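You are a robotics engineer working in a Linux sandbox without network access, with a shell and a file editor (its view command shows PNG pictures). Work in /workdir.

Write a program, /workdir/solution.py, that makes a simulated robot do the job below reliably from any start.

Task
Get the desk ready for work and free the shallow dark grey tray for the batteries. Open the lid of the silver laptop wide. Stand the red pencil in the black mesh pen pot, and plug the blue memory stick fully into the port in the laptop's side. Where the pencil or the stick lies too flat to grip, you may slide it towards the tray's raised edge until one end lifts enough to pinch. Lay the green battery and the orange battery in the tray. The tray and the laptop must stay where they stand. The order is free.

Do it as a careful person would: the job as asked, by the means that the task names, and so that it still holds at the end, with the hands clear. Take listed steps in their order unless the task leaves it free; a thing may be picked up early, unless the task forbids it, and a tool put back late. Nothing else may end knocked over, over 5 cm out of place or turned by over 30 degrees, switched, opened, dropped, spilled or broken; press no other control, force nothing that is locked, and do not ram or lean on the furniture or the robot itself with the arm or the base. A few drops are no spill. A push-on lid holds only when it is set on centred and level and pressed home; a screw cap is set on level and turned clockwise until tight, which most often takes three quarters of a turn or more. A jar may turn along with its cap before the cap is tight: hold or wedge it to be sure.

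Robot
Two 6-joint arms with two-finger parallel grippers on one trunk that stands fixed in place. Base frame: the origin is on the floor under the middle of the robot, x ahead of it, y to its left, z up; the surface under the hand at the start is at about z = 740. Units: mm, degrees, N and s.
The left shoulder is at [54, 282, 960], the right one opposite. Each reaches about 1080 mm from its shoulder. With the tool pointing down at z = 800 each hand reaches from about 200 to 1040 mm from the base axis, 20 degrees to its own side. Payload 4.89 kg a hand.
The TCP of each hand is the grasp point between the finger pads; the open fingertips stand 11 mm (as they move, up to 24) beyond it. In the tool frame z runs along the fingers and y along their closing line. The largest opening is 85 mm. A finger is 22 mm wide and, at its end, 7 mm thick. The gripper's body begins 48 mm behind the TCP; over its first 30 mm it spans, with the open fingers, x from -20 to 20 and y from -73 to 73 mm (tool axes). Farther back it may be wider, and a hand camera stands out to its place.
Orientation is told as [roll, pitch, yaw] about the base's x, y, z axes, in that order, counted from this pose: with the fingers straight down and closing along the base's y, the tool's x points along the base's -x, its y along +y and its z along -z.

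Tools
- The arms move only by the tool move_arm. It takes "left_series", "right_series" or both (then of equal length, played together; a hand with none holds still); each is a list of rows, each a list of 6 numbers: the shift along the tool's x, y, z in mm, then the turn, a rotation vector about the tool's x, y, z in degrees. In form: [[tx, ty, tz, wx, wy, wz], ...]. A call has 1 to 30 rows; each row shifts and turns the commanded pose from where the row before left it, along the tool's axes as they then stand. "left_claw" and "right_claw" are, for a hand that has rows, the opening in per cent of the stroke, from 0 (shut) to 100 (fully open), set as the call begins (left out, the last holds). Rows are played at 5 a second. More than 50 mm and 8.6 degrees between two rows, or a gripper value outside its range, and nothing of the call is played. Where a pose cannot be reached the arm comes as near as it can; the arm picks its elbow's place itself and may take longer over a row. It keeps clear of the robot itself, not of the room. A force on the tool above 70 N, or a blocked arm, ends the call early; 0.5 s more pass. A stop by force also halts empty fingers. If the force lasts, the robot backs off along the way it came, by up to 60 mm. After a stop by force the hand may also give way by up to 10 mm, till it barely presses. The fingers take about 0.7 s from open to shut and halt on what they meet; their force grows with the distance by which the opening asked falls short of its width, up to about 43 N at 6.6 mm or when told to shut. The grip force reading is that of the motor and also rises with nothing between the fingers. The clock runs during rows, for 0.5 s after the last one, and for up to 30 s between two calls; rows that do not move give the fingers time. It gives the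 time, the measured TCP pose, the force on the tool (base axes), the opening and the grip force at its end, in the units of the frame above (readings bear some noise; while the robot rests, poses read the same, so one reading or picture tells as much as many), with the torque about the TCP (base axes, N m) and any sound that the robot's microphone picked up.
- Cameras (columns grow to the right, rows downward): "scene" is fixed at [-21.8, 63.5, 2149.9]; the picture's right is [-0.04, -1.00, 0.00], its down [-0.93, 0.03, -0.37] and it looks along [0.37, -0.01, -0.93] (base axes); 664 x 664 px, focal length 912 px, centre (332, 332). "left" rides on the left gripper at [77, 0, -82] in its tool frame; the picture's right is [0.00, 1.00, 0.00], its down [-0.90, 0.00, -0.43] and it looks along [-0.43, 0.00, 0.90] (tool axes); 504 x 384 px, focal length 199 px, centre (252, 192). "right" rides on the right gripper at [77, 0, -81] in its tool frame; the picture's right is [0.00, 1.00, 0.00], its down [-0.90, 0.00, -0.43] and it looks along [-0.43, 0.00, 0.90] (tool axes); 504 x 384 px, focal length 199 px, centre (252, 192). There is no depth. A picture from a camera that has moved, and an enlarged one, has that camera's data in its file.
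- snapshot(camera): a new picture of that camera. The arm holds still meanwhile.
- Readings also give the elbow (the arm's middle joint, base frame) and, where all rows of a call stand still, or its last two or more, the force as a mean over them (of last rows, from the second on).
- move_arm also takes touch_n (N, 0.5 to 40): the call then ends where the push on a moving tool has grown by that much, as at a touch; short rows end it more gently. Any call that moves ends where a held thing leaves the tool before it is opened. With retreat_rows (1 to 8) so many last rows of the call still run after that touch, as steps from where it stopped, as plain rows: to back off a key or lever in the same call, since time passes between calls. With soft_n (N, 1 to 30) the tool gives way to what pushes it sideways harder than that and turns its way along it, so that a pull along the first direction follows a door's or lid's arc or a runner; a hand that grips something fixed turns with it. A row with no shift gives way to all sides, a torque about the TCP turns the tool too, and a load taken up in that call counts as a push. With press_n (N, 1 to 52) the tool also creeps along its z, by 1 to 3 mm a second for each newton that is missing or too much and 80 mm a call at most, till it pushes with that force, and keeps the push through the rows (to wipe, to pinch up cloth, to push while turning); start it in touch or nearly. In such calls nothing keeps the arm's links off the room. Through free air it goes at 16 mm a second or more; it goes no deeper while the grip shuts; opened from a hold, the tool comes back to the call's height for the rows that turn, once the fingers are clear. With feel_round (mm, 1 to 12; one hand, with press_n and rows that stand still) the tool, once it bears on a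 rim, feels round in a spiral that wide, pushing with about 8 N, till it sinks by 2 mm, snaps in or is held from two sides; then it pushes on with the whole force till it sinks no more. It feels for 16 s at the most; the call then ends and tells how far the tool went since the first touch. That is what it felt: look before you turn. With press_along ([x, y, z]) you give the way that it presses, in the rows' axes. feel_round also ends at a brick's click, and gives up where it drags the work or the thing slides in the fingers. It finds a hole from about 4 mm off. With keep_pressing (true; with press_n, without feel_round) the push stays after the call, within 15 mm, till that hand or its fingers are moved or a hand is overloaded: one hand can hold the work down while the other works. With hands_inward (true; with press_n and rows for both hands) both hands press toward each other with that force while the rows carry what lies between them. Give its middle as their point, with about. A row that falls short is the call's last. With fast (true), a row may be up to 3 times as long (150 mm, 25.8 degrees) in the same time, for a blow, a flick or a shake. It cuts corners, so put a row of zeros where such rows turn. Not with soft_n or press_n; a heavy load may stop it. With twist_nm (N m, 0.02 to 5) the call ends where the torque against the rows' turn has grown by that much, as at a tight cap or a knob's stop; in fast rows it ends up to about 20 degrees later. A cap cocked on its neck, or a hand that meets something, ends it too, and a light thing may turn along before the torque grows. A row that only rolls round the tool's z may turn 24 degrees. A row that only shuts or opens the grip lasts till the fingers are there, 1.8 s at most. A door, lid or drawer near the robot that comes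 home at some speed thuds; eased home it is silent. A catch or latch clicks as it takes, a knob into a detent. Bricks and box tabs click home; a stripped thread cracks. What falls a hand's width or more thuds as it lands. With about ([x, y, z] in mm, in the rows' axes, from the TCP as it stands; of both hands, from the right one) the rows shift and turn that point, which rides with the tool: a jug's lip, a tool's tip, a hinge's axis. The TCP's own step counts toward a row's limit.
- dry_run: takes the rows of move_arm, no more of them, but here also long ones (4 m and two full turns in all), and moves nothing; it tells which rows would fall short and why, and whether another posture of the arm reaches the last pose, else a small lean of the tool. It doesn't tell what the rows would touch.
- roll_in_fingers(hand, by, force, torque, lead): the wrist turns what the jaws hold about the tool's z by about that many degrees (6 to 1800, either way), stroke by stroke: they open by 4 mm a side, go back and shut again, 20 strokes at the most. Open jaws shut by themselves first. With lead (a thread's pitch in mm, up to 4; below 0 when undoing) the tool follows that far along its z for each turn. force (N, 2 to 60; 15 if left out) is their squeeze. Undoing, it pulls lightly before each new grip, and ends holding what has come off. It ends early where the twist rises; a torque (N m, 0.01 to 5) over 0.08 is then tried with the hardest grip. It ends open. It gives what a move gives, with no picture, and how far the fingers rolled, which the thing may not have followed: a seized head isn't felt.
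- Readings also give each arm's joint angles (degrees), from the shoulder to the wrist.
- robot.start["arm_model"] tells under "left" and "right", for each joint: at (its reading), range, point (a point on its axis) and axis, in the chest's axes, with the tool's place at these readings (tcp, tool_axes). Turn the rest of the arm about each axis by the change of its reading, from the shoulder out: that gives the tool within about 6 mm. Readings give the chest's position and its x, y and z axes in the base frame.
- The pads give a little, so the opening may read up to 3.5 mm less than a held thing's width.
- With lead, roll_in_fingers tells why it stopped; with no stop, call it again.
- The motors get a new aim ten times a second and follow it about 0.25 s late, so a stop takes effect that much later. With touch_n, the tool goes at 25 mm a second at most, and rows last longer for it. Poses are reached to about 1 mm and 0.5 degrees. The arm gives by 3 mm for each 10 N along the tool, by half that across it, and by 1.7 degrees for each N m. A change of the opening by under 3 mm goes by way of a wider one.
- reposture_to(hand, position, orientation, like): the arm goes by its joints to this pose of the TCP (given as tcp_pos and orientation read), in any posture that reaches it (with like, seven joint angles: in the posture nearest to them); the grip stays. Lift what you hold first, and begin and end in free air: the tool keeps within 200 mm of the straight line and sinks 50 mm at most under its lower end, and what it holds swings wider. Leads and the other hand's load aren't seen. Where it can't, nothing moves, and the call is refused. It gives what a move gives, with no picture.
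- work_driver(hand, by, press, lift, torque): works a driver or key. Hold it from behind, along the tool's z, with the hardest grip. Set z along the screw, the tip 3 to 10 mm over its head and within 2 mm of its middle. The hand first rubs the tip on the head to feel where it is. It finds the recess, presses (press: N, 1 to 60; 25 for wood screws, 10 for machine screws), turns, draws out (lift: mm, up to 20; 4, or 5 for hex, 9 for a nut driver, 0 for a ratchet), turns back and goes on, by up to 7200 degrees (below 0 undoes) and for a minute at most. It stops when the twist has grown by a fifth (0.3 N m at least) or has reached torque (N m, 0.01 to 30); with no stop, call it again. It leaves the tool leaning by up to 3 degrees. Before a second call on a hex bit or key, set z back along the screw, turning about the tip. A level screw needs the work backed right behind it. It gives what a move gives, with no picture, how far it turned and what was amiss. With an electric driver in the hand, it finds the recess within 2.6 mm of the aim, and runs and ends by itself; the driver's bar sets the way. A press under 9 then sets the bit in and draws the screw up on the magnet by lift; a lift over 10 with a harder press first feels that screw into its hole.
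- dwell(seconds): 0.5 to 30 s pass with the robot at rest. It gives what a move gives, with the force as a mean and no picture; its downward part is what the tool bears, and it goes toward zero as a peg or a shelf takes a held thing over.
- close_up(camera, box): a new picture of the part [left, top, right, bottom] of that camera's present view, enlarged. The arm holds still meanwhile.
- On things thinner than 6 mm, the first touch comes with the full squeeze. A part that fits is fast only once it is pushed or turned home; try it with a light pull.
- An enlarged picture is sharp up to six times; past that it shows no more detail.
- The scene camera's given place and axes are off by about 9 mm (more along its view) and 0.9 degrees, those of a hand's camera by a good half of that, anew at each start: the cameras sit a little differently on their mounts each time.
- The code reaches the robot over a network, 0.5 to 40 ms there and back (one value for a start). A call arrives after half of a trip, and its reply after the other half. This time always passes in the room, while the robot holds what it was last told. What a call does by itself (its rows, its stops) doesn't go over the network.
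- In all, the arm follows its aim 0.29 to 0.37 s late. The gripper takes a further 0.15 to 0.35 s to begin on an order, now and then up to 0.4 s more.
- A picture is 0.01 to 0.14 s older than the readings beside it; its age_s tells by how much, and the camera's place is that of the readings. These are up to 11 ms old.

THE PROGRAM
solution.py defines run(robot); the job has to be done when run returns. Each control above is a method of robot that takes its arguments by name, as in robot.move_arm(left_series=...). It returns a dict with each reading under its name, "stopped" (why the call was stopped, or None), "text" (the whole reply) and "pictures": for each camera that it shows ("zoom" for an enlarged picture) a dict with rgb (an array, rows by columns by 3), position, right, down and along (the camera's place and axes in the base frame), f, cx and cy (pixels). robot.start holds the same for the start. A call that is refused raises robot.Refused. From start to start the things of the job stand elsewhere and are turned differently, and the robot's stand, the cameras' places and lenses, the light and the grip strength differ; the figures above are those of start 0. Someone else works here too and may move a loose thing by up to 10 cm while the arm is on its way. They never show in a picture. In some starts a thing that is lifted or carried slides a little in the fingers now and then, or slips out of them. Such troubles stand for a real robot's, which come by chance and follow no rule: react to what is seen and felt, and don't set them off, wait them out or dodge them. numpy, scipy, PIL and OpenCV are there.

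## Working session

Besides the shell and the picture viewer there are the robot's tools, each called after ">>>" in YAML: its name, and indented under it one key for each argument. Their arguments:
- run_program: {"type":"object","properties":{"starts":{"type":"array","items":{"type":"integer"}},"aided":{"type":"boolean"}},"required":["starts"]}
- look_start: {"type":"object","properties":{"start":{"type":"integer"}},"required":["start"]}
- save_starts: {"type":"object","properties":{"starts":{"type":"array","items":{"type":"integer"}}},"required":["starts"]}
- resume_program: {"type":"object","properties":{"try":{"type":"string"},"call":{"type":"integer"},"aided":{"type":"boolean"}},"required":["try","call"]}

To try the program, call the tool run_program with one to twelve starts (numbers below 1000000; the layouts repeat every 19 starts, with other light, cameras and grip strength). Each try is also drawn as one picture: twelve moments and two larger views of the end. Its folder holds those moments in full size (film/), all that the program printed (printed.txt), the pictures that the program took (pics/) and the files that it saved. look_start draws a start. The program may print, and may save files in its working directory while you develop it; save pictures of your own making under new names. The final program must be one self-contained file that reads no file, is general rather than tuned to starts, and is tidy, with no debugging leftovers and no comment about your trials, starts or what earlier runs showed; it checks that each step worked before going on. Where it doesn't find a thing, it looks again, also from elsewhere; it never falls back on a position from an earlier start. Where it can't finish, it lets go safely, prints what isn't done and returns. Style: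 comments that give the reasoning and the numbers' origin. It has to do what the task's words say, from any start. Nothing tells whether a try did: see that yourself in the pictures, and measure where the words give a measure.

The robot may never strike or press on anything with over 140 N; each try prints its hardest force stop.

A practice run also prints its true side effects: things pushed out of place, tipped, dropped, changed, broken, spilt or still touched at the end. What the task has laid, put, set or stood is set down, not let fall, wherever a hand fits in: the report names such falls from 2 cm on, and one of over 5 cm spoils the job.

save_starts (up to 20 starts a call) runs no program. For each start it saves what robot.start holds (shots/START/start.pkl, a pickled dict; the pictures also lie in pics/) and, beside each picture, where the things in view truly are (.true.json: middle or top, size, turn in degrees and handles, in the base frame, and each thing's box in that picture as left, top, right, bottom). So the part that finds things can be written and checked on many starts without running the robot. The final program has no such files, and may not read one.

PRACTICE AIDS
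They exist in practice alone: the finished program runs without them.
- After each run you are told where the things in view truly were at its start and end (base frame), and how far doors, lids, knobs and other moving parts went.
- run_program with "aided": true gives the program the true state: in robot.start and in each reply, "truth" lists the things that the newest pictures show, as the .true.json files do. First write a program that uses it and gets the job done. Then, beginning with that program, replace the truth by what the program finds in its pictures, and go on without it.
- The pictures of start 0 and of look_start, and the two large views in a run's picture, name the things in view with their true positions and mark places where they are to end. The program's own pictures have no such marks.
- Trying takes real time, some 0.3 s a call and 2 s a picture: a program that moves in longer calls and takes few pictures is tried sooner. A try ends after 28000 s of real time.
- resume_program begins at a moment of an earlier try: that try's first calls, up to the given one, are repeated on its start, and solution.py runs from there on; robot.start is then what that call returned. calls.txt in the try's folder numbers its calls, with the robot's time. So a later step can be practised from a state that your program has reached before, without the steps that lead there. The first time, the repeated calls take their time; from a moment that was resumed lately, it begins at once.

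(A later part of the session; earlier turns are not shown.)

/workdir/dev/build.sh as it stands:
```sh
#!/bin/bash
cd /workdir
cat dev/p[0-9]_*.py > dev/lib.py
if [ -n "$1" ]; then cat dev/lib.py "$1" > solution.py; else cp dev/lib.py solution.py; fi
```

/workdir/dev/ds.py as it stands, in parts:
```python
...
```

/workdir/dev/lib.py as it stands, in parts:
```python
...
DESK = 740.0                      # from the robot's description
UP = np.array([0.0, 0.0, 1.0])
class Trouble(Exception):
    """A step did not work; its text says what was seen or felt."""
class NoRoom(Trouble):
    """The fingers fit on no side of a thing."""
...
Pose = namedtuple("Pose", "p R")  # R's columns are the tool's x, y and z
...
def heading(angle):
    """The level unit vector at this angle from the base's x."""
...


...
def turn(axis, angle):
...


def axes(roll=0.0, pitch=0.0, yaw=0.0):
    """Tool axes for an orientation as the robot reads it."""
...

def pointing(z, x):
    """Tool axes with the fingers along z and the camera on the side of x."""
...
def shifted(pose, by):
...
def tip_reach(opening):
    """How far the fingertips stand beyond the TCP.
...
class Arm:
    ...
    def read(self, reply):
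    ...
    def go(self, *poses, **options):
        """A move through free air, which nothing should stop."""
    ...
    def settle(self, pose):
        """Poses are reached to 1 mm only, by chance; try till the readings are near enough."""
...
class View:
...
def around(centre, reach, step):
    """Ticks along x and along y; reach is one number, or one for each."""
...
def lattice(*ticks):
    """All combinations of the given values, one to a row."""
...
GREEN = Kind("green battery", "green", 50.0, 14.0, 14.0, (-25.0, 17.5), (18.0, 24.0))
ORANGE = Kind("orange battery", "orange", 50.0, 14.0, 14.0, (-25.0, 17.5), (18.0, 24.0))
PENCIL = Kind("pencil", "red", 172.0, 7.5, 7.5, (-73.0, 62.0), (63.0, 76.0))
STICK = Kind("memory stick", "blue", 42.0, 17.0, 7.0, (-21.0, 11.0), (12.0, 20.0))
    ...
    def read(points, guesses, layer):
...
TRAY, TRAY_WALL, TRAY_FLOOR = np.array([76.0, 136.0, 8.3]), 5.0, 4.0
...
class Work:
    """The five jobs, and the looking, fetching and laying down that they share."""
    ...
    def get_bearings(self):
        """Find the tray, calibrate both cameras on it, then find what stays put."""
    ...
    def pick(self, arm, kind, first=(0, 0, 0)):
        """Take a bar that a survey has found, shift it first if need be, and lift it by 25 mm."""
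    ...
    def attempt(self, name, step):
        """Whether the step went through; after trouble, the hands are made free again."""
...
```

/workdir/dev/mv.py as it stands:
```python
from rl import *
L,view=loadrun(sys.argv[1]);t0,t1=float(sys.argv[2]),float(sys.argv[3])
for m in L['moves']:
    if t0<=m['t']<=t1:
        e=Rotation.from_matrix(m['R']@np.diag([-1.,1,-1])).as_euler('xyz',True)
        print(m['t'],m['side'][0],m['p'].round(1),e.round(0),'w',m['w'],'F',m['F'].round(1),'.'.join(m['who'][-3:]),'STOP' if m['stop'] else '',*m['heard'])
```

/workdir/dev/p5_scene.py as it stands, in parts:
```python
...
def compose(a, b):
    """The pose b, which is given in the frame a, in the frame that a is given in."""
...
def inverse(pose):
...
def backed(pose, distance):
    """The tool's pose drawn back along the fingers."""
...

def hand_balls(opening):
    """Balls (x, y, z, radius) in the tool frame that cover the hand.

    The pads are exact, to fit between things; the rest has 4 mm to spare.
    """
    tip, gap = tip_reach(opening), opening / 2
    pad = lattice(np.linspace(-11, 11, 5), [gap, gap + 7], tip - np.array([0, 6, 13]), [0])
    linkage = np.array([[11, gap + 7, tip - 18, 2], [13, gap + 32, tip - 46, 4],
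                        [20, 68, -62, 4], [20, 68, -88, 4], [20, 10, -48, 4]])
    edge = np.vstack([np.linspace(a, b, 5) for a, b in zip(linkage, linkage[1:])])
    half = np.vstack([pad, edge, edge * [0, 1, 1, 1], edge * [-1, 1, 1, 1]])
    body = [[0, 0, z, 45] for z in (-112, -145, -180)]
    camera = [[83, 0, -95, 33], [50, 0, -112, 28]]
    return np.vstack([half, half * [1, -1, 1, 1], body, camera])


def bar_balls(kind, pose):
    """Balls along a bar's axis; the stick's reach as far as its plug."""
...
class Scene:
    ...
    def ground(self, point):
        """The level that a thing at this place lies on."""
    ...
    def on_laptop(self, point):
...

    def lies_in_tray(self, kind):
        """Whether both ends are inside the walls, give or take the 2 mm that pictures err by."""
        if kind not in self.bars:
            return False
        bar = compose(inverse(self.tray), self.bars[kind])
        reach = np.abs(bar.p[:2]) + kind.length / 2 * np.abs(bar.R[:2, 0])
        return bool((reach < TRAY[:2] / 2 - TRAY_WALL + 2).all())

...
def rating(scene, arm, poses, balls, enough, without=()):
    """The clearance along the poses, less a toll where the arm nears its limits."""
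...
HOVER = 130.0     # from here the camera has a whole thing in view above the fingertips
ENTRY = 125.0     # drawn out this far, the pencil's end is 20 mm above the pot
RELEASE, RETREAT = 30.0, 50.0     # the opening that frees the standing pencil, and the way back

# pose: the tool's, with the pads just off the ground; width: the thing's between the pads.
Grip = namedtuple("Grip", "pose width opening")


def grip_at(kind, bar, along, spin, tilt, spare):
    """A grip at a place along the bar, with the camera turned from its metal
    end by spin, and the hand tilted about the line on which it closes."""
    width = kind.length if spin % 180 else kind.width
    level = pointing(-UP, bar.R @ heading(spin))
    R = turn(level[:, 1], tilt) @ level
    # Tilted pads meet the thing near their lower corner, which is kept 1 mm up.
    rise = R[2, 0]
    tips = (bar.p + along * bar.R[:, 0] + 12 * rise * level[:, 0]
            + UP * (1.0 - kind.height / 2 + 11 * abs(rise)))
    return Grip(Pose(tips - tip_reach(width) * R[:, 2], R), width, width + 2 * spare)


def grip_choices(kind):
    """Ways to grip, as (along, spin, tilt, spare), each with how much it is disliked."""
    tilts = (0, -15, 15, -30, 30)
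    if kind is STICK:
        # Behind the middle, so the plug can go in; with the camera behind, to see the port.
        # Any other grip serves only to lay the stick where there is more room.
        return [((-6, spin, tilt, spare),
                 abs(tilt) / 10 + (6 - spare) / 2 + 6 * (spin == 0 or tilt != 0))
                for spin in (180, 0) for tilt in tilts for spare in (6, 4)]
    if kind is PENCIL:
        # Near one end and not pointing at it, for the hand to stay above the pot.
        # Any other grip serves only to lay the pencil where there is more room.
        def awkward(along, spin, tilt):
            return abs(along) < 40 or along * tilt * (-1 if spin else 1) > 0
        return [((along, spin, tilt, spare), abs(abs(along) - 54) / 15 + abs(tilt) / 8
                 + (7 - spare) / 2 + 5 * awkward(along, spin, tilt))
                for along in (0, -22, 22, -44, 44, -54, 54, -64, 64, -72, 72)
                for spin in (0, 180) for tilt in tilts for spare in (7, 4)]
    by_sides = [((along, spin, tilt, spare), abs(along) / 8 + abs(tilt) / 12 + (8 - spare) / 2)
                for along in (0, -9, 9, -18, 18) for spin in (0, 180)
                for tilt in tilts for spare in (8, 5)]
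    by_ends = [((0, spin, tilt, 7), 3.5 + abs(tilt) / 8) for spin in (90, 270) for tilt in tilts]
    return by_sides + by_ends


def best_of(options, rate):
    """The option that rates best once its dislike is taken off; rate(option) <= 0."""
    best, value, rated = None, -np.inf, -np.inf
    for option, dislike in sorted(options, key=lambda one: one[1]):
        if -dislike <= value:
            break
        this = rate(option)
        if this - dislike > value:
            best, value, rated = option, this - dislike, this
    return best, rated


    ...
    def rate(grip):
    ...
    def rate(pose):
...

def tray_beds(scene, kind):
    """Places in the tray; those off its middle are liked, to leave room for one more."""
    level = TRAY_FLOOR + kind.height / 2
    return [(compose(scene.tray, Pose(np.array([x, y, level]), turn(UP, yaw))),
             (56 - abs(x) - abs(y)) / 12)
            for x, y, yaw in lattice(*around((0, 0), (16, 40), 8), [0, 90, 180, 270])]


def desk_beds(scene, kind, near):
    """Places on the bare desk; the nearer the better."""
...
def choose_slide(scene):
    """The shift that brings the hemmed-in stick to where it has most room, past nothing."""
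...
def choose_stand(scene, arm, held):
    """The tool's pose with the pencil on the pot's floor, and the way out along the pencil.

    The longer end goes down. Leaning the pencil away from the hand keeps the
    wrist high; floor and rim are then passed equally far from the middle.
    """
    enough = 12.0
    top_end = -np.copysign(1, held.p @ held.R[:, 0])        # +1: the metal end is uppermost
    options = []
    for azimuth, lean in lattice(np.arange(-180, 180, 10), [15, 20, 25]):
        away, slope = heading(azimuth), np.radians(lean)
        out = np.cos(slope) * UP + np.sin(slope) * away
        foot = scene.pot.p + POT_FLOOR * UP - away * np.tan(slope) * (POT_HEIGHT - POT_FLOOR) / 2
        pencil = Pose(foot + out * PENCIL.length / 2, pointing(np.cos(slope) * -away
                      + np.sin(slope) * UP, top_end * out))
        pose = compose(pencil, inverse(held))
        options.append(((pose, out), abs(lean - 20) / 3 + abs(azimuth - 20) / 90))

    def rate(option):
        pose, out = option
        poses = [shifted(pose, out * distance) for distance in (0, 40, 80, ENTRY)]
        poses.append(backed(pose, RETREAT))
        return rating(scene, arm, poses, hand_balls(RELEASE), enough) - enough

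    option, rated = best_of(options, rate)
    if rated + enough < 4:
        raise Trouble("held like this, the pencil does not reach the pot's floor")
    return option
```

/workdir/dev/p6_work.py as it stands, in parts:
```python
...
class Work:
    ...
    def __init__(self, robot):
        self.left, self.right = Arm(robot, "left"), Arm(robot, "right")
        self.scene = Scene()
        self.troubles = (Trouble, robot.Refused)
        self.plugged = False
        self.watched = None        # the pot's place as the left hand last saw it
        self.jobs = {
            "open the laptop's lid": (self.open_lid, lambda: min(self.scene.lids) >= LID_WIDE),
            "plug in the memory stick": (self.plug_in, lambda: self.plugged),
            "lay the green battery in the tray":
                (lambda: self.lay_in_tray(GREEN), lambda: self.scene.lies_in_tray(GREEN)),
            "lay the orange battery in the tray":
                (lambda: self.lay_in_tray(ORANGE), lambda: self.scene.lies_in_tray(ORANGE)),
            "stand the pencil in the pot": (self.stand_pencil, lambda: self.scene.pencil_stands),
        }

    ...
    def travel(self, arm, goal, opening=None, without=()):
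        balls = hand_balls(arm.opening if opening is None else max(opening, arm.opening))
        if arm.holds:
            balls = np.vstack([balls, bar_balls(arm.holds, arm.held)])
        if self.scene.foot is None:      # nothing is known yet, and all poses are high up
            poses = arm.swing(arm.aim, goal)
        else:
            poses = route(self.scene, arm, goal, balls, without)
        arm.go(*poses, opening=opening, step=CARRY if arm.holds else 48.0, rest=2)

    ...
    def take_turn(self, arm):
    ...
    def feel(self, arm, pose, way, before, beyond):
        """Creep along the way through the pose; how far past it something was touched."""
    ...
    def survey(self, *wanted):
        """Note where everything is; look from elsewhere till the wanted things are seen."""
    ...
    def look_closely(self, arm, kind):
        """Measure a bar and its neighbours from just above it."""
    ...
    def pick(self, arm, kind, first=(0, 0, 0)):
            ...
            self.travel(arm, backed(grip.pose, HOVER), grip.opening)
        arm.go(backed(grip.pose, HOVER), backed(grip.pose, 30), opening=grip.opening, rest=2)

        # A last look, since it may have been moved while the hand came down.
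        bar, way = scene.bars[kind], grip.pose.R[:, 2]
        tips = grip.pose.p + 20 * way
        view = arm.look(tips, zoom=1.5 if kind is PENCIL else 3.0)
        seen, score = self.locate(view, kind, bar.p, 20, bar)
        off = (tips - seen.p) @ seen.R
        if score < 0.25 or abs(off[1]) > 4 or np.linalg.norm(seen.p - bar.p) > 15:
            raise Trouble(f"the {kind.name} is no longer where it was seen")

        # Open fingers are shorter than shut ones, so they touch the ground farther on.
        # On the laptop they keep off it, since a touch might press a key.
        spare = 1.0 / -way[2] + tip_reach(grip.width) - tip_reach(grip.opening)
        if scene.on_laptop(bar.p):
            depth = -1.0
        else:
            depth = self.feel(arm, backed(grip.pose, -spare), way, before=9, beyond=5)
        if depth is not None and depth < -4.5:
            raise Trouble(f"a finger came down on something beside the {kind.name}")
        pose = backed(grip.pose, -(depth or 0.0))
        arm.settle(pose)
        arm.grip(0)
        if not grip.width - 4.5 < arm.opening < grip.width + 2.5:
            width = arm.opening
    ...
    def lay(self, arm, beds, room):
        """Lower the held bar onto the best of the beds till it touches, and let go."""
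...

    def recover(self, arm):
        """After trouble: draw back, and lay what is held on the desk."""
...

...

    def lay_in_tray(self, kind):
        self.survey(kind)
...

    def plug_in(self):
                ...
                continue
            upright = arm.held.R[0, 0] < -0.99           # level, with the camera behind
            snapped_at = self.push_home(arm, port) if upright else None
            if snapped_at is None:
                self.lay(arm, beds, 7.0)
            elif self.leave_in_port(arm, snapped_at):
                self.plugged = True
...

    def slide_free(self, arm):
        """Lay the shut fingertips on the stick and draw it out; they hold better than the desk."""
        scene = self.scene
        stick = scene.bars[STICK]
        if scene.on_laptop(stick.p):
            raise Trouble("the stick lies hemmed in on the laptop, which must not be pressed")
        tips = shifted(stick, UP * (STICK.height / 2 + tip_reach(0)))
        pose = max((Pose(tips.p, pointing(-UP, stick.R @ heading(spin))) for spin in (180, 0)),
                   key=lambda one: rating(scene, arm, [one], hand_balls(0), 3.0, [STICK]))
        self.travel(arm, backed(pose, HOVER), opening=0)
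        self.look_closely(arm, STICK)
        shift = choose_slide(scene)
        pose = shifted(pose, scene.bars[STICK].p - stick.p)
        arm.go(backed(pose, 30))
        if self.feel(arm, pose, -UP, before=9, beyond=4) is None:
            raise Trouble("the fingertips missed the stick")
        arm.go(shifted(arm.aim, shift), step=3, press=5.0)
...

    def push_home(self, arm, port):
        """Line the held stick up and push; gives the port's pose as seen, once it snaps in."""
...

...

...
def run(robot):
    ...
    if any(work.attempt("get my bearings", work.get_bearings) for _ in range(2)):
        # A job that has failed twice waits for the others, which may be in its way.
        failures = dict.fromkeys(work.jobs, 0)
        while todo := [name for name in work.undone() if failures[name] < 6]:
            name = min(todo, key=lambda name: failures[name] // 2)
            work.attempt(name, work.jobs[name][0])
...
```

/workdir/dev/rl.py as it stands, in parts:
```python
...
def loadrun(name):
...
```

```bash
cd /workdir/dev && python rl.py 025_start15 4 22 23 34 35 >/dev/null; python mv.py 025_start15 325 398; cat > t28.py <<'E'
from rl import *
import os
for d in sorted(glob.glob('/workdir/runs/0[12]*')):
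    if not os.path.exists(d+'/log.pkl'):continue
    try:L,view=loadrun(os.path.basename(d))
    except Exception as e:continue
    for e in L['log']:
        if e['f']=='clutter' and len(e['res']):
            st=Pose(*e['args'][1]);q=(np.asarray(e['res'])-st.p[:2])@st.R[:2,:2]
            near=q[np.abs(q[:,0]+6)<13]
            print(os.path.basename(d),len(q),np.sort(np.abs(near[:,1])-8.5)[:5].round(1))
E
python t28.py
```

```text
326.8 r [ 595.4 -182.4  796.4] [ 0.  0. 88.] w 30.3 F [0.2 0.9 0.2] lay_in_tray.pick.go 
328.2 r [ 594.5 -181.4  773.5] [ 0.  1. 88.] w 30.3 F [ 0.7  0.9 -1. ] pick.feel.go 
330.4 r [ 594.1 -179.7  767.4] [ 0.  0. 88.] w 30.3 F [-0.2 -0.6 -0.1] lay_in_tray.pick.feel STOP
331.7 r [ 594.9 -178.8  769.5] [-0. -0. 88.] w 30.3 F [0.3 0.5 0. ] pick.settle.go 
333.0 r [ 596.2 -178.6  768.4] [ 0.  0. 88.] w 30.3 F [ 0.   0.7 -0.5] pick.settle.go 
334.4 r [ 595.4 -177.6  769. ] [ 0.  0. 88.] w 30.3 F [-0.6  0.4 -0.2] pick.settle.go 
335.7 r [ 595.3 -179.5  768.7] [-0. -0. 88.] w 30.3 F [ 0.1 -0.2  0. ] pick.settle.go 
337.0 r [ 596.1 -179.3  770. ] [ 0. -0. 88.] w 30.3 F [-0.2  0.6  0. ] pick.settle.go 
343.5 r [ 596.1 -179.3  770.1] [ 0. -0. 88.] w 16.6 F [ 0.5  0.  -0.5] lay_in_tray.pick.grip 
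345.6 r [ 596.1 -179.3  770.1] [ 0. -0. 88.] w 30.4 F [ 0.1 -0.2 -0.5] lay_in_tray.pick.grip 
346.8 r [ 594.  -178.3  811.5] [ 0. -0. 88.] w 30.4 F [0.  0.  0.6] attempt.recover.go 
351.7 r [ 508.3 -168.  1218.2] [-0. -0.  0.] w 85.3 F [-0.8  0.1  0.6] _tr.travel.go 
362.0 r [ 599.4 -176.   894.8] [-0.  0. 88.] w 29.7 F [ 0.4  0.1 -0.9] _tr.travel.go 
366.9 r [ 594.2 -176.4  795.5] [-0.  0. 87.] w 29.7 F [-0.5 -0.4 -1. ] lay_in_tray.pick.go 
368.3 r [ 595.5 -175.3  772.7] [-0.  0. 87.] w 29.7 F [ 0.9 -0.5  0.3] pick.feel.go 
370.2 r [ 596.7 -177.5  767.6] [-0.  0. 87.] w 29.7 F [-0.4 -0.1 -0.2] lay_in_tray.pick.feel STOP
371.5 r [ 598.1 -179.3  768.6] [ 0.  0. 87.] w 29.7 F [ 0.2  0.  -0.3] pick.settle.go 
372.8 r [ 596.8 -178.8  768.5] [-0. -0. 87.] w 29.7 F [-0.2 -0.7 -0.7] pick.settle.go 
374.1 r [ 596.9 -178.7  770.5] [-0.  0. 87.] w 29.7 F [ 0.5 -0.6  0.7] pick.settle.go 
375.4 r [ 598.5 -178.3  769.8] [ 0.  0. 87.] w 29.7 F [-0.8 -0.4 -0.3] pick.settle.go 
376.8 r [ 598.4 -178.8  769.6] [ 0. -0. 87.] w 29.7 F [ 0.5 -0.2  0.4] pick.settle.go 
383.3 r [ 597.6 -178.9  769.6] [-0. -0. 87.] w 16.1 F [ 0.3 -0.1  0.9] lay_in_tray.pick.grip 
384.8 r [ 598.3 -178.6  793.9] [-0. -0. 87.] w 16.1 F [ 0.1 -0.3 -1.3] lay_in_tray.pick.go 
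386.6 r [ 597.3 -177.1  835.6] [-0. -0. 87.] w 16.1 F [-0.1  0.4 -1. ] attempt.recover.go 
388.9 r [ 612.8 -116.2  816.5] [ 0. -0. 89.] w 16.1 F [-0.8  0.2 -0.4] lay._tr.go 
390.4 r [622.4 -78.3 805.4] [-0. -0. 89.] w 24.5 F [ 0.   0.3 -0.5] recover.lay._tr 
392.5 r [622.4 -78.3 805.4] [-0. -0. 89.] w 0.2 F [ 0.2 -0.3  0.2] lay._tr.grip 
397.5 r [ 510.6 -172.7 1218.4] [ 0.  0. -0.] w 85.2 F [-0.8  0.6 -0.5] _tr.travel.go Traceback (most recent call last):
  File "/workdir/dev/t28.py", line 7, in <module>
    for e in L['log']:
             ~^^^^^^^
KeyError: 'log'
```

View /workdir/pics/a.png

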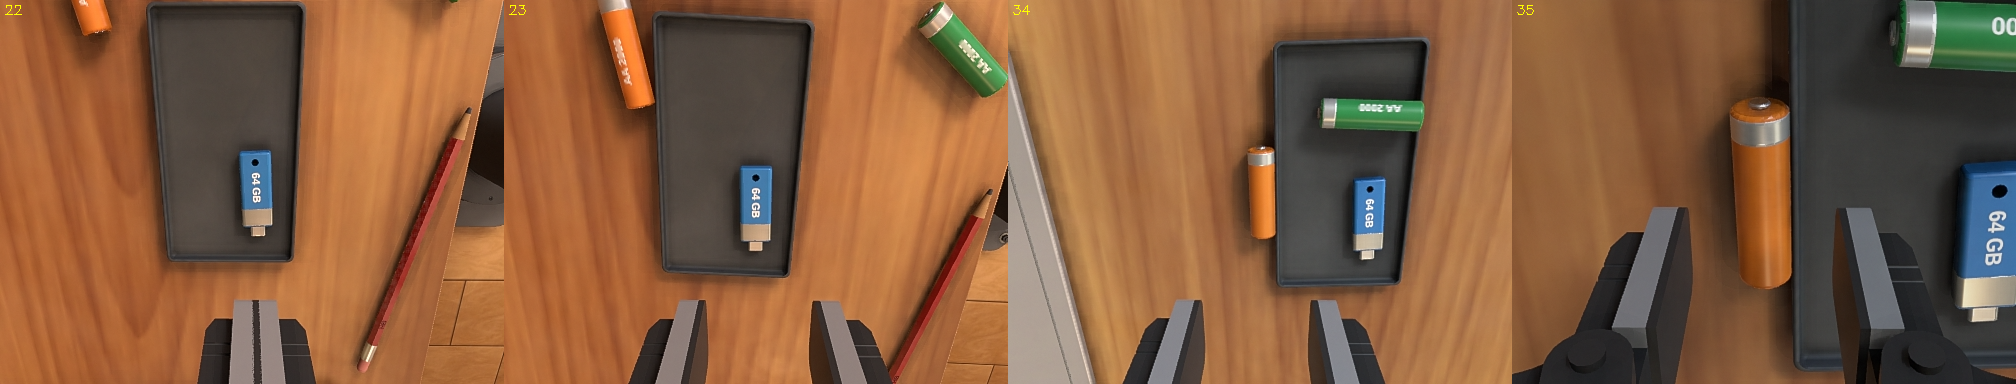

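```bash
cd /workdir/dev && sed -i "s/    for e in L\['log'\]:/    for e in L.get('log',[]):/" t28.py && python t28.py; cat t10.py | head -60
```

```text
016_start9 992 [3.8 4.2 4.7 5.1 5.3]
016_start9 990 [4.3 4.9 5.2 5.4 5.8]
016_start9 389 [29.3 29.5 29.6 29.7 29.9]
017_start18 236 []
021_start18 843 [12.2 12.3 12.4 12.4 12.5]
021_start18 813 [11.7 11.7 11.7 12.6 12.6]
021_start18 613 [17.9 18.9 18.9 19.9 19.9]
from ds import *
import time
class FR:
    def __init__(s,st):s.start=st
def scene_of(s):
    T=truth(s);off=np.array(T['laptop'][0]['centre'])-[478,254,746]
    S=Scene();S.tray=Pose(np.array([440,-100,740.])+off,np.eye(3));S.laptop=Pose(np.array([478,254,740.])+off,turn(UP,4));S.lids=[113.];S.origin=S.tray
    S.foot=Pose(np.array([666,-125,740.])+off,np.eye(3));S.pot=Pose(np.array([*T['pen pot'][0]['centre'][:2],740.]),np.eye(3))
    for kind,t in zip(BARS,T['rechargeable battery']+T['pencil']+T['memory stick']):
        S.bars[kind]=Pose(np.array(t['centre']),turn(UP,t['yaw']+{'g':90,'o':90,'p':180,'m':0}[kind.name[0]]))
    return S
def desc(S,A,kind,g):
    b=S.bars[kind];loc=(g.pose.p+g.pose.R[:,2]*22-b.p)@b.R
    cl=S.clearance(A,[backed(g.pose,d) for d in (0,12,30,60)],hand_balls(g.opening),[kind])
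    return f"{kind.name[0]} al{loc[0]:4.0f} w{g.width:.0f}/{g.opening:.0f} t{np.degrees(np.arccos(-g.pose.R[2,2].clip(-1,1))):2.0f} c{cl:3.0f} m{A.posture(g.pose).margin:.1f}"
if __name__=='__main__':
  for s in range(19):
    st=pickle.load(open(f'/workdir/shots/{s}/start.pkl','rb'));r=FR(st);L,R=Arm(r,'left'),Arm(r,'right');S=scene_of(s);out=[];t0=time.time()
    for kind in (STICK,GREEN,ORANGE,PENCIL):
        A=L if kind is STICK else R
        try:
            g=choose_grip(S,A,kind);out.append(desc(S,A,kind,g))
            held=compose(inverse(g.pose),S.bars.pop(kind))
            if kind is STICK: out[-1]+=f' {held.R[0,0]:.0f}'
            if kind in(GREEN,ORANGE):
                p=choose_bed(S,A,kind,held,g.width+9,tray_beds(S,kind),7);S.bars[kind]=compose(p,held);b=compose(inverse(S.tray),S.bars[kind]);out[-1]+=f' >{b.p[0]:.0f},{b.p[1]:.0f},{bearing(b.R[:,0]):.0f}'
            if kind is PENCIL:
                p,o=choose_stand(S,A,held);out[-1]+=f' >az{bearing(o):.0f} l{np.degrees(np.arccos(o[2])):.0f} cam{p.R[2,0]:.0f} m{A.posture(p).margin:.1f} c{S.clearance(A,[p],hand_balls(30)):.0f}'
        except Trouble as e: out.append(str(e))
    print(s,' | '.join(out),round(time.time()-t0,1))
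```

```bash
cd /workdir/dev && mkdir -p old025 && cp p*.py old025/ && python - <<'E'
s=open('p5_scene.py').read()
def rep(a,b):
    global s
    assert s.count(a)==1,(s.count(a),a)
    s=s.replace(a,b)
rep('''def hand_balls(opening):
    """Balls (x, y, z, radius) in the tool frame that cover the hand.

    The pads are exact, to fit between things; the rest has 4 mm to spare.
    """
    tip, gap = tip_reach(opening), opening / 2
    pad = lattice(np.linspace(-11, 11, 5), [gap, gap + 7], tip - np.array([0, 6, 13]), [0])
''','''def hand_balls(opening, closing=0.0):
    """Balls (x, y, z, radius) in the tool frame that cover the hand.

    The pads are exact, to fit between things, and take in the way that each is
    to close by, lest it catch a thin wall as well. The rest has 4 mm to spare.
    """
    tip, gap = tip_reach(opening), opening / 2
    layers = np.linspace(gap - closing, gap + 7, 3 + int(np.ceil(closing / 3.5)))
    pad = lattice(np.linspace(-11, 11, 5), layers, tip - np.array([0, 6, 13]), [0])
''')
rep('''# pose: the tool's, with the pads just off the ground; width: the thing's between the pads.
Grip = namedtuple("Grip", "pose width opening")


def grip_at(kind, bar, along, spin, tilt, spare):
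    """A grip at a place along the bar, with the camera turned from its metal
    end by spin, and the hand tilted about the line on which it closes."""
    width = kind.length if spin % 180 else kind.width
    level = pointing(-UP, bar.R @ heading(spin))
    R = turn(level[:, 1], tilt) @ level
    # Tilted pads meet the thing near their lower corner, which is kept 1 mm up.
    rise = R[2, 0]
    tips = (bar.p + along * bar.R[:, 0] + 12 * rise * level[:, 0]
            + UP * (1.0 - kind.height / 2 + 11 * abs(rise)))
    return Grip(Pose(tips - tip_reach(width) * R[:, 2], R), width, width + 2 * spare)
''','''# pose: the tool's, with the pads 1 mm off the ground, or raised by more;
# width: the thing's between the pads.
Grip = namedtuple("Grip", "pose width opening raised")


def grip_at(kind, bar, raised, off, spin, tilt, spare):
    """A grip that far off the bar's middle, with the camera turned from its
    metal end by spin, and the hand tilted about the line on which it closes."""
    width, free = (kind.length, bar.R[:, 1]) if spin % 180 else (kind.width, bar.R[:, 0])
    level = pointing(-UP, bar.R @ heading(spin))
    R = turn(level[:, 1], tilt) @ level
    # Tilted pads meet the thing near their lower corner.
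    slope = R[2, 0]
    tips = (bar.p + off * free + 12 * slope * level[:, 0]
            + UP * (1.0 + raised - kind.height / 2 + 11 * abs(slope)))
    return Grip(Pose(tips - tip_reach(width) * R[:, 2], R), width, width + 2 * spare, raised)
''')
a=s.index('def grip_choices');b=s.index('def best_of')
s=s[:a]+'''def grip_choices(kind):
    """Ways to grip, as (off, spin, tilt, spare), each with how much it is disliked."""
    tilts = (0, -15, 15, -30, 30)
    if kind is STICK:
        # Behind the middle, so the plug can go in; with the camera behind, to see the port.
        # Any other grip serves only to lay the stick where there is more room.
        return [((-6, spin, tilt, spare),
                 abs(tilt) / 10 + (6 - spare) / 2 + 6 * (spin == 0 or tilt != 0))
                for spin in (180, 0) for tilt in tilts for spare in (6, 4)]
    if kind is PENCIL:
        # Near one end and not pointing at it, for the hand to stay above the pot.
        # Any other grip serves only to lay the pencil where there is more room.
        def awkward(off, spin, tilt):
            return abs(off) < 40 or off * tilt * (-1 if spin else 1) > 0
        return [((off, spin, tilt, spare), abs(abs(off) - 54) / 15 + abs(tilt) / 8
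                 + (7 - spare) / 2 + 5 * awkward(off, spin, tilt))
                for off in (0, -22, 22, -44, 44, -54, 54, -64, 64, -72, 72)
                for spin in (0, 180) for tilt in tilts for spare in (7, 4)]
    by_sides = [((off, spin, tilt, spare), abs(off) / 4 + abs(tilt) / 12 + (8 - spare) / 2)
                for off in (0, -9, 9, -18, 18) for spin in (0, 180)
                for tilt in tilts for spare in (8, 5)]
    # A pad is wider than a battery: beside a wall it fits only off the middle.
    by_ends = [((off, spin, tilt, 7), 3.5 + abs(off) / 3 + abs(tilt) / 8)
               for off in (0, -7, 7) for spin in (90, 270) for tilt in tilts]
    return by_sides + by_ends


'''+s[b:]
a=s.index('def best_of');b=s.index('def tray_beds')
s=s[:a]+'''def best_of(options, room, enough, worth):
    """Of (option, dislike) pairs, the one that best weighs room against dislike.

    Each mm that the room falls short of enough costs so much. Options with no
    room at all are out; None if that leaves none.
    """
    best, cost = None, np.inf
    for option, dislike in sorted(options, key=lambda one: one[1]):
        if dislike >= cost:
            break
        gap = room(option)
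        if gap >= 0 and dislike + worth * (enough - gap) < cost:
            best, cost = option, dislike + worth * (enough - gap)
    return best


def turning(arm, pose):
    """A slight dislike, so that of equal poses the one nearest to the hand's is taken."""
    return (3 - np.trace(arm.aim.R.T @ pose.R)) / 8


def choose_grip(scene, arm, kind):
    """The most comfortable grip that leaves room round the hand on the way down."""
    bar, enough, without, heights = scene.bars[kind], 8.0, [kind], [0.0]
    if scene.on_laptop(bar.p):             # a touch might press a key
        without, heights = [kind, "laptop"], [1.0]
    elif scene.ground(bar.p) > DESK:       # close to a wall, it is taken by what is above the rim
        heights.append(TRAY[2] - TRAY_FLOOR)
    grips = [(grip_at(kind, bar, raised, *way), dislike + 3 * raised)
             for raised in heights for way, dislike in grip_choices(kind)]

    def room(grip):
        poses = [backed(grip.pose, distance) for distance in (0, 12, 30, 60, 95, HOVER)]
        balls = hand_balls(grip.opening, closing=(grip.opening - grip.width) / 2 - 2)
        return rating(scene, arm, poses, balls, enough, without)

    grip = best_of([(grip, dislike + turning(arm, grip.pose)) for grip, dislike in grips],
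                   room, enough, worth=2)
    if grip is None:
        raise NoRoom(f"no room to grip the {kind.name}")
    return grip


def choose_bed(scene, arm, kind, held, opening, beds, enough):
    """Of the beds, given as (bar's pose, dislike), the tool's pose for the best one."""
    balls = np.vstack([hand_balls(opening), bar_balls(kind, held)])
    poses = [(compose(bed, inverse(held)), dislike) for bed, dislike in beds]

    def room(pose):
        return rating(scene, arm, [backed(pose, by) for by in (0, 15, 40, 80)], balls, enough)

    pose = best_of([(pose, dislike + turning(arm, pose)) for pose, dislike in poses],
                   room, enough, worth=2)
    if pose is None:
        raise Trouble(f"no room to lay the {kind.name} down")
    return pose


'''+s[b:]
rep('''    def rate(option):
        pose, out = option
        poses = [shifted(pose, out * distance) for distance in (0, 40, 80, ENTRY)]
        poses.append(backed(pose, RETREAT))
        return rating(scene, arm, poses, hand_balls(RELEASE), enough) - enough

    option, rated = best_of(options, rate)
    if rated + enough < 4:
''','''    def room(option):
        pose, out = option
        poses = [shifted(pose, out * distance) for distance in (0, 40, 80, ENTRY)]
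        poses.append(backed(pose, RETREAT))
        return rating(scene, arm, poses, hand_balls(RELEASE), enough + spare) - spare

    option = best_of(options, room, enough, worth=1)
    if option is None:
''')
rep('''    enough = 12.0
    top_end''','''    enough, spare = 8.0, 4.0       # the pot's place is known to 4 mm
    top_end''')
open('p5_scene.py','w').write(s)

s=open('p6_work.py').read()
rep('''        self.jobs = {
''','''        self.jobs = {
            "keep the tray where it stood": (self.put_tray_back, self.scene.tray_in_place),
''')
rep('''        off = (tips - seen.p) @ seen.R
''','''        off = (tips - seen.p) @ seen.R - (tips - bar.p) @ bar.R
''')
rep('''        # Open fingers are shorter than shut ones, so they touch the ground farther on.
        # On the laptop they keep off it, since a touch might press a key.
        spare = 1.0 / -way[2] + tip_reach(grip.width) - tip_reach(grip.opening)
        if scene.on_laptop(bar.p):
            depth = -1.0
        else:
            depth = self.feel(arm, backed(grip.pose, -spare), way, before=9, beyond=5)
        if depth is not None and depth < -4.5:
            raise Trouble(f"a finger came down on something beside the {kind.name}")
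        pose = backed(grip.pose, -(depth or 0.0))
''','''        # Open fingers are shorter than shut ones, so they touch the ground farther on.
        spare = 1.0 / -way[2] + tip_reach(grip.width) - tip_reach(grip.opening)
        depth = self.feel(arm, backed(grip.pose, -spare), way, before=9,
                          beyond=-spare if grip.raised else 5) or 0.0
        if depth < -5.5:           # the tray's rim is 4.3 mm above its floor, the lowest top 7
            raise Trouble(f"a finger came down on something beside the {kind.name}")
        pose = backed(grip.pose, -depth)
''')
rep('''            upright = arm.held.R[0, 0] < -0.99           # level, with the camera behind
''','''            upright = arm.held.R[0, 0] < -0.99           # level, with the camera behind
            if upright and arm.held.p[2] > tip_reach(STICK.width):      # by its top alone
                self.lay(arm, self.beds_near(arm), 45.0)
                continue
''')
rep('''        if arm.holds:
            near = arm.pose.p if arm.holds is not STICK else self.scene.origin.p + [0, 120, 0]
            self.lay(arm, desk_beds(self.scene, arm.holds, np.array([*near[:2], DESK])), 45.0)
''','''        if arm.holds:
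            self.set_aside(arm)
''')
s=s.replace('''                self.lay(arm, self.beds_near(arm), 45.0)
''','''                self.set_aside(arm)
''')
rep('''    def recover(self, arm):''','''    def set_aside(self, arm):
        """Lay the held bar on the desk with room round it; the stick between tray and laptop."""
        near = arm.pose.p if arm.holds is not STICK else self.scene.origin.p + [0, 120, 0]
        self.lay(arm, desk_beds(self.scene, arm.holds, np.array([*near[:2], DESK])), 45.0)

    def drag(self, arm, pose, shift):
        """Lay the shut fingertips on a thing and draw it along; they hold better than the desk."""
        arm.go(backed(pose, 30))
        if self.feel(arm, pose, -UP, before=9, beyond=4) is None:
            raise Trouble("the fingertips touched nothing")
        arm.go(shifted(arm.aim, shift), step=3, press=5.0)
        arm.go(backed(arm.aim, 30))

    def recover(self, arm):''')
a=s.index('    def slide_free');b=s.index('    def push_home')
s=s[:a]+'''    def slide_free(self, arm):
        """Draw the stick out from where the fingers don't fit beside it."""
        scene = self.scene
        stick = scene.bars[STICK]
        if scene.ground(stick.p) > DESK:     # the tray would come along, a key would go down
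            raise Trouble("the stick lies hemmed in on something that must not be pressed")
        tips = shifted(stick, UP * (STICK.height / 2 + tip_reach(0)))
        pose = max((Pose(tips.p, pointing(-UP, stick.R @ heading(spin))) for spin in (180, 0)),
                   key=lambda one: rating(scene, arm, [one], hand_balls(0), 3.0, [STICK]))
        self.travel(arm, backed(pose, HOVER), opening=0)
        self.look_closely(arm, STICK)
        shift = choose_slide(scene)
        self.drag(arm, shifted(pose, scene.bars[STICK].p - stick.p), shift)
        scene.bars[STICK] = shifted(scene.bars[STICK], shift)

'''+s[b:]
rep('''    def lay_in_tray(self, kind):''','''    def put_tray_back(self):
        """The tray is light; should anything have nudged it, it is drawn back by its floor."""
        scene, arm = self.scene, self.right
        self.survey()
        if scene.tray_in_place():
            return
        shift, level = scene.origin.p - scene.tray.p, TRAY_FLOOR + tip_reach(0)
        spots = [(compose(scene.tray, Pose(np.array([x, y, level]), axes(yaw=yaw))),
                  np.hypot(x, y) / 20)
                 for x, y, yaw in lattice(*around((0, 0), (16, 48), 8), [0, 90, 180, 270])]
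        # At the far end it is raised above the tray's own walls, which will have come along.
        pose = best_of(spots, lambda one: rating(scene, arm, [one, shifted(one, shift + 25 * UP)],
                                                 hand_balls(0), 8.0), enough=8.0, worth=2)
        if pose is None:
            raise Trouble("no room for the fingertips in the tray")
        self.take_turn(arm)
        self.travel(arm, backed(pose, 30), opening=0)
        self.drag(arm, pose, shift)
        scene.tray = shifted(scene.tray, shift)
        self.survey()

    def lay_in_tray(self, kind):''')
rep('''        # A job that has failed twice waits for the others, which may be in its way.''','''        # A job that has failed three times waits for the others, which may be in its way.''')
rep('failures[name] // 2','failures[name] // 3')
open('p6_work.py','w').write(s)
s=open('p5_scene.py').read()
rep('''    def lies_in_tray(self, kind):''','''    def tray_in_place(self):
        """Pictures agree on its place to 2 mm; a finger on its floor shifts it by a few more."""
        return self.origin is None or np.linalg.norm(self.tray.p - self.origin.p) < 8

    def lies_in_tray(self, kind):''')
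open('p5_scene.py','w').write(s)
E
./build.sh dev/hook.py && python t10.py
```

```text
0 m al  -6 w17/29 t 0 c 12 m1.0 -1 | g al  -3 w14/30 t15 c 90 m0.9 >0,-32,-0 | o al   0 w14/30 t 0 c 32 m1.0 >0,32,180 | p al  54 w8/22 t 0 c 52 m1.0 >az-110 l20 cam1 m1.0 c28 1.0
1 m al  -6 w17/29 t 0 c 12 m1.0 -1 | g al   0 w14/30 t 0 c 19 m1.0 >0,-32,180 | o al   0 w50/64 t 0 c 17 m1.0 >16,16,-90 | p al  54 w8/22 t 0 c 13 m1.0 >az30 l20 cam1 m0.6 c16 1.7
2 m al  -6 w17/29 t 0 c 12 m1.0 -1 | g al   0 w14/30 t 0 c 37 m1.0 >0,-32,-0 | o al   0 w14/30 t 0 c 30 m1.0 >0,32,180 | p al  54 w8/22 t 0 c 31 m1.0 >az100 l20 cam1 m1.0 c28 0.8
3 m al  -6 w17/29 t 0 c 12 m1.0 -1 | g al   0 w14/30 t 0 c 19 m1.0 >0,-32,-0 | o al   0 w14/30 t 0 c 85 m0.9 >0,32,0 | p al -54 w8/22 t 0 c 13 m1.0 >az-10 l20 cam-1 m1.0 c28 0.8
4 m al  -6 w17/29 t 0 c  9 m1.0 -1 | g al   0 w14/30 t 0 c 45 m1.0 >0,-32,0 | o al   5 w14/30 t30 c 57 m0.5 >0,32,180 | p al -54 w8/22 t 0 c 51 m1.0 >az120 l20 cam1 m1.0 c28 1.0
5 m al  -6 w17/29 t 0 c 12 m1.0 -1 | g al   0 w14/30 t 0 c 62 m1.0 >0,-32,180 | o al   0 w14/30 t 0 c 38 m1.0 >0,32,0 | p al -54 w8/22 t 0 c 12 m1.0 >az0 l20 cam-1 m1.0 c28 0.9
6 m al  -6 w17/29 t 0 c 12 m1.0 -1 | g al  -3 w14/30 t15 c 49 m0.6 >0,-32,0 | o al   0 w50/64 t 0 c 35 m0.9 >16,16,-90 | p al  22 w8/22 t 0 c 13 m1.0 | held like this, the pencil does not reach the pot's floor 2.3
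7 m al  -6 w17/29 t 0 c 12 m1.0 -1 | g al   3 w14/30 t15 c 55 m0.7 >0,-32,180 | o al   0 w14/30 t 0 c 76 m1.0 >0,32,180 | p al  54 w8/22 t 0 c 22 m1.0 >az20 l20 cam-1 m1.0 c28 0.9
8 m al  -6 w17/29 t 0 c 12 m1.0 -1 | g al   0 w14/30 t 0 c 12 m1.0 >0,-32,-0 | o al   0 w14/30 t 0 c 10 m1.0 >0,32,180 | p al -54 w8/22 t 0 c 50 m1.0 >az-10 l20 cam-1 m1.0 c28 0.9
9 m al  -6 w17/29 t 0 c 12 m1.0 -1 | g al  -3 w14/30 t15 c 70 m1.0 >0,-32,-0 | o al   0 w14/30 t 0 c 25 m1.0 >0,32,180 | p al  54 w8/22 t 0 c 54 m1.0 >az110 l20 cam1 m0.7 c28 0.9
10 m al  -6 w17/29 t 0 c 12 m1.0 -1 | g al   0 w50/64 t 0 c  9 m1.0 >-8,-16,90 | o al   0 w14/30 t 0 c 31 m1.0 >0,40,180 | p al -54 w8/22 t 0 c 67 m1.0 >az20 l20 cam-1 m1.0 c28 1.6
11 m al -11 w17/29 t30 c  7 m1.0 -1 | g al   0 w14/30 t 0 c 87 m1.0 >0,-32,180 | o al   0 w14/30 t 0 c 53 m1.0 >0,32,180 | p al  54 w8/22 t 0 c 87 m1.0 >az20 l20 cam-1 m1.0 c28 0.9
12 m al  -6 w17/29 t 0 c 12 m1.0 -1 | g al   0 w14/30 t 0 c 87 m1.0 >0,-32,180 | o al   0 w14/30 t 0 c 61 m1.0 >0,32,0 | p al -54 w8/22 t 0 c 27 m1.0 >az-100 l20 cam1 m1.0 c28 0.9
13 m al  -6 w17/29 t 0 c 12 m1.0 -1 | g al   0 w14/30 t 0 c  7 m1.0 >0,-32,180 | o al   0 w14/30 t 0 c 87 m0.8 >0,32,0 | p al -54 w8/22 t 0 c 48 m1.0 >az-100 l20 cam1 m0.8 c28 0.9
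14 m al  -6 w17/29 t 0 c 12 m1.0 -1 | g al   0 w14/30 t 0 c 49 m1.0 >0,-32,0 | o al  -3 w14/30 t15 c 11 m1.0 >0,32,-0 | p al -54 w8/22 t 0 c 26 m1.0 >az70 l20 cam-1 m0.5 c28 0.9
15 m al  -6 w17/29 t 0 c 12 m1.0 -1 | g al   0 w14/30 t 0 c 29 m1.0 >0,-32,-0 | o al   3 w14/30 t15 c  9 m1.0 >0,32,0 | p al -54 w8/22 t 0 c 48 m1.0 >az90 l20 cam1 m1.0 c28 0.8
16 m al  -6 w17/29 t 0 c 12 m1.0 -1 | g al  -3 w14/30 t15 c 12 m1.0 >0,-32,180 | o al   0 w14/30 t 0 c 10 m0.1 >0,32,0 | p al  54 w8/22 t 0 c 74 m0.6 >az100 l20 cam1 m0.8 c28 1.2
17 m al  -6 w17/29 t 0 c 12 m1.0 -1 | g al   0 w14/30 t 0 c 67 m1.0 >0,-32,180 | o al   0 w14/30 t 0 c 37 m1.0 >0,32,0 | p al -25 w8/22 t15 c 15 m1.0 | held like this, the pencil does not reach the pot's floor 1.7
18 m al  -6 w17/29 t 0 c 12 m1.0 -1 | g al   0 w14/30 t 0 c 52 m1.0 >0,-32,180 | o al   0 w14/30 t 0 c 81 m1.0 >0,32,0 | p al  44 w8/16 t 0 c  8 m1.0 >az20 l20 cam-1 m1.0 c18 1.0
```

```bash
cd /workdir/dev && cp hook.py hook_hem.py && cat >> hook_hem.py <<'E'

_cg=choose_grip
def choose_grip(scene,arm,kind):
    g=_cg(scene,arm,kind);_G[0]=g;return g
_G=[None]
def _run(robot):
    w=Work(robot);w.get_bearings();S=w.scene
    def tell(tag):
        w.survey()
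        tr=robot.snapshot(camera='right')['truth'];tr=tr['things'] if isinstance(tr,dict) else tr
        o=[(t['name'][:7],(np.array(t.get('top',t.get('centre')))-S.origin.p).round().tolist(),t['yaw']) for t in tr if t['name'] in('rechargeable battery','memory stick') or (t['name']=='battery tray' and 'top' in t)]
        print('  ',tag,o)
    def plant(arm,kind,x,y,yaw,z,up):
        w.survey(kind);w.pick(arm,kind)
        bed=compose(S.tray,Pose(np.array([x,y,z+up]),turn(UP,yaw)))
        pose=compose(bed,inverse(arm.held))
        w.travel(arm,backed(pose,40));arm.go(pose,step=8);arm.settle(pose);arm.holds=None
        arm.grip(arm.opening+6);arm.go(backed(pose,50))
    def g():
        G=_G[0];return f'w{G.width}/{G.opening} raised {G.raised:.1f} tilt {np.degrees(np.arccos(-G.pose.R[2,2].clip(-1,1))):.0f}'
    def guard(f):
        return w.attempt('test',f)
    def stick(x,y,yaw):
        plant(w.left,STICK,x,y,yaw,7.5,5.);tell('planted')
        w.survey(STICK);w.pick(w.left,STICK);print('   picked',g(),w.left.opening,w.left.held.p.round(1));w.set_aside(w.left);tell('after')
    def batt(kind,x,y,yaw):
        plant(w.right,kind,x,y,yaw,7,9.);tell('planted')
        w.survey(kind);w.pick(w.right,kind);print('   picked',g(),w.right.opening,w.right.held.p.round(1));w.set_aside(w.right);tell('after')
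    def tray(shift):
        o=S.origin;S.origin=shifted(o,shift)
        try:w.put_tray_back()
        finally:S.origin=o
        tell('pushed');w.put_tray_back();tell('back')
    for a in CASES[int(robot.start['right_tcp_pos'][0]*10)%1]:
        print(a);guard(lambda:dict(s=stick,b=batt,t=tray)[a[0]](*a[1:]))
CASES=[[('s',-15,25,90),('s',23,30,90),('s',0,52,0),('b',GREEN,-46,10,90),('b',ORANGE,0,76,0),('t',np.array([25,-40,0.]))]]
E
./build.sh dev/hook_hem.py
```

```text
(no output)
```

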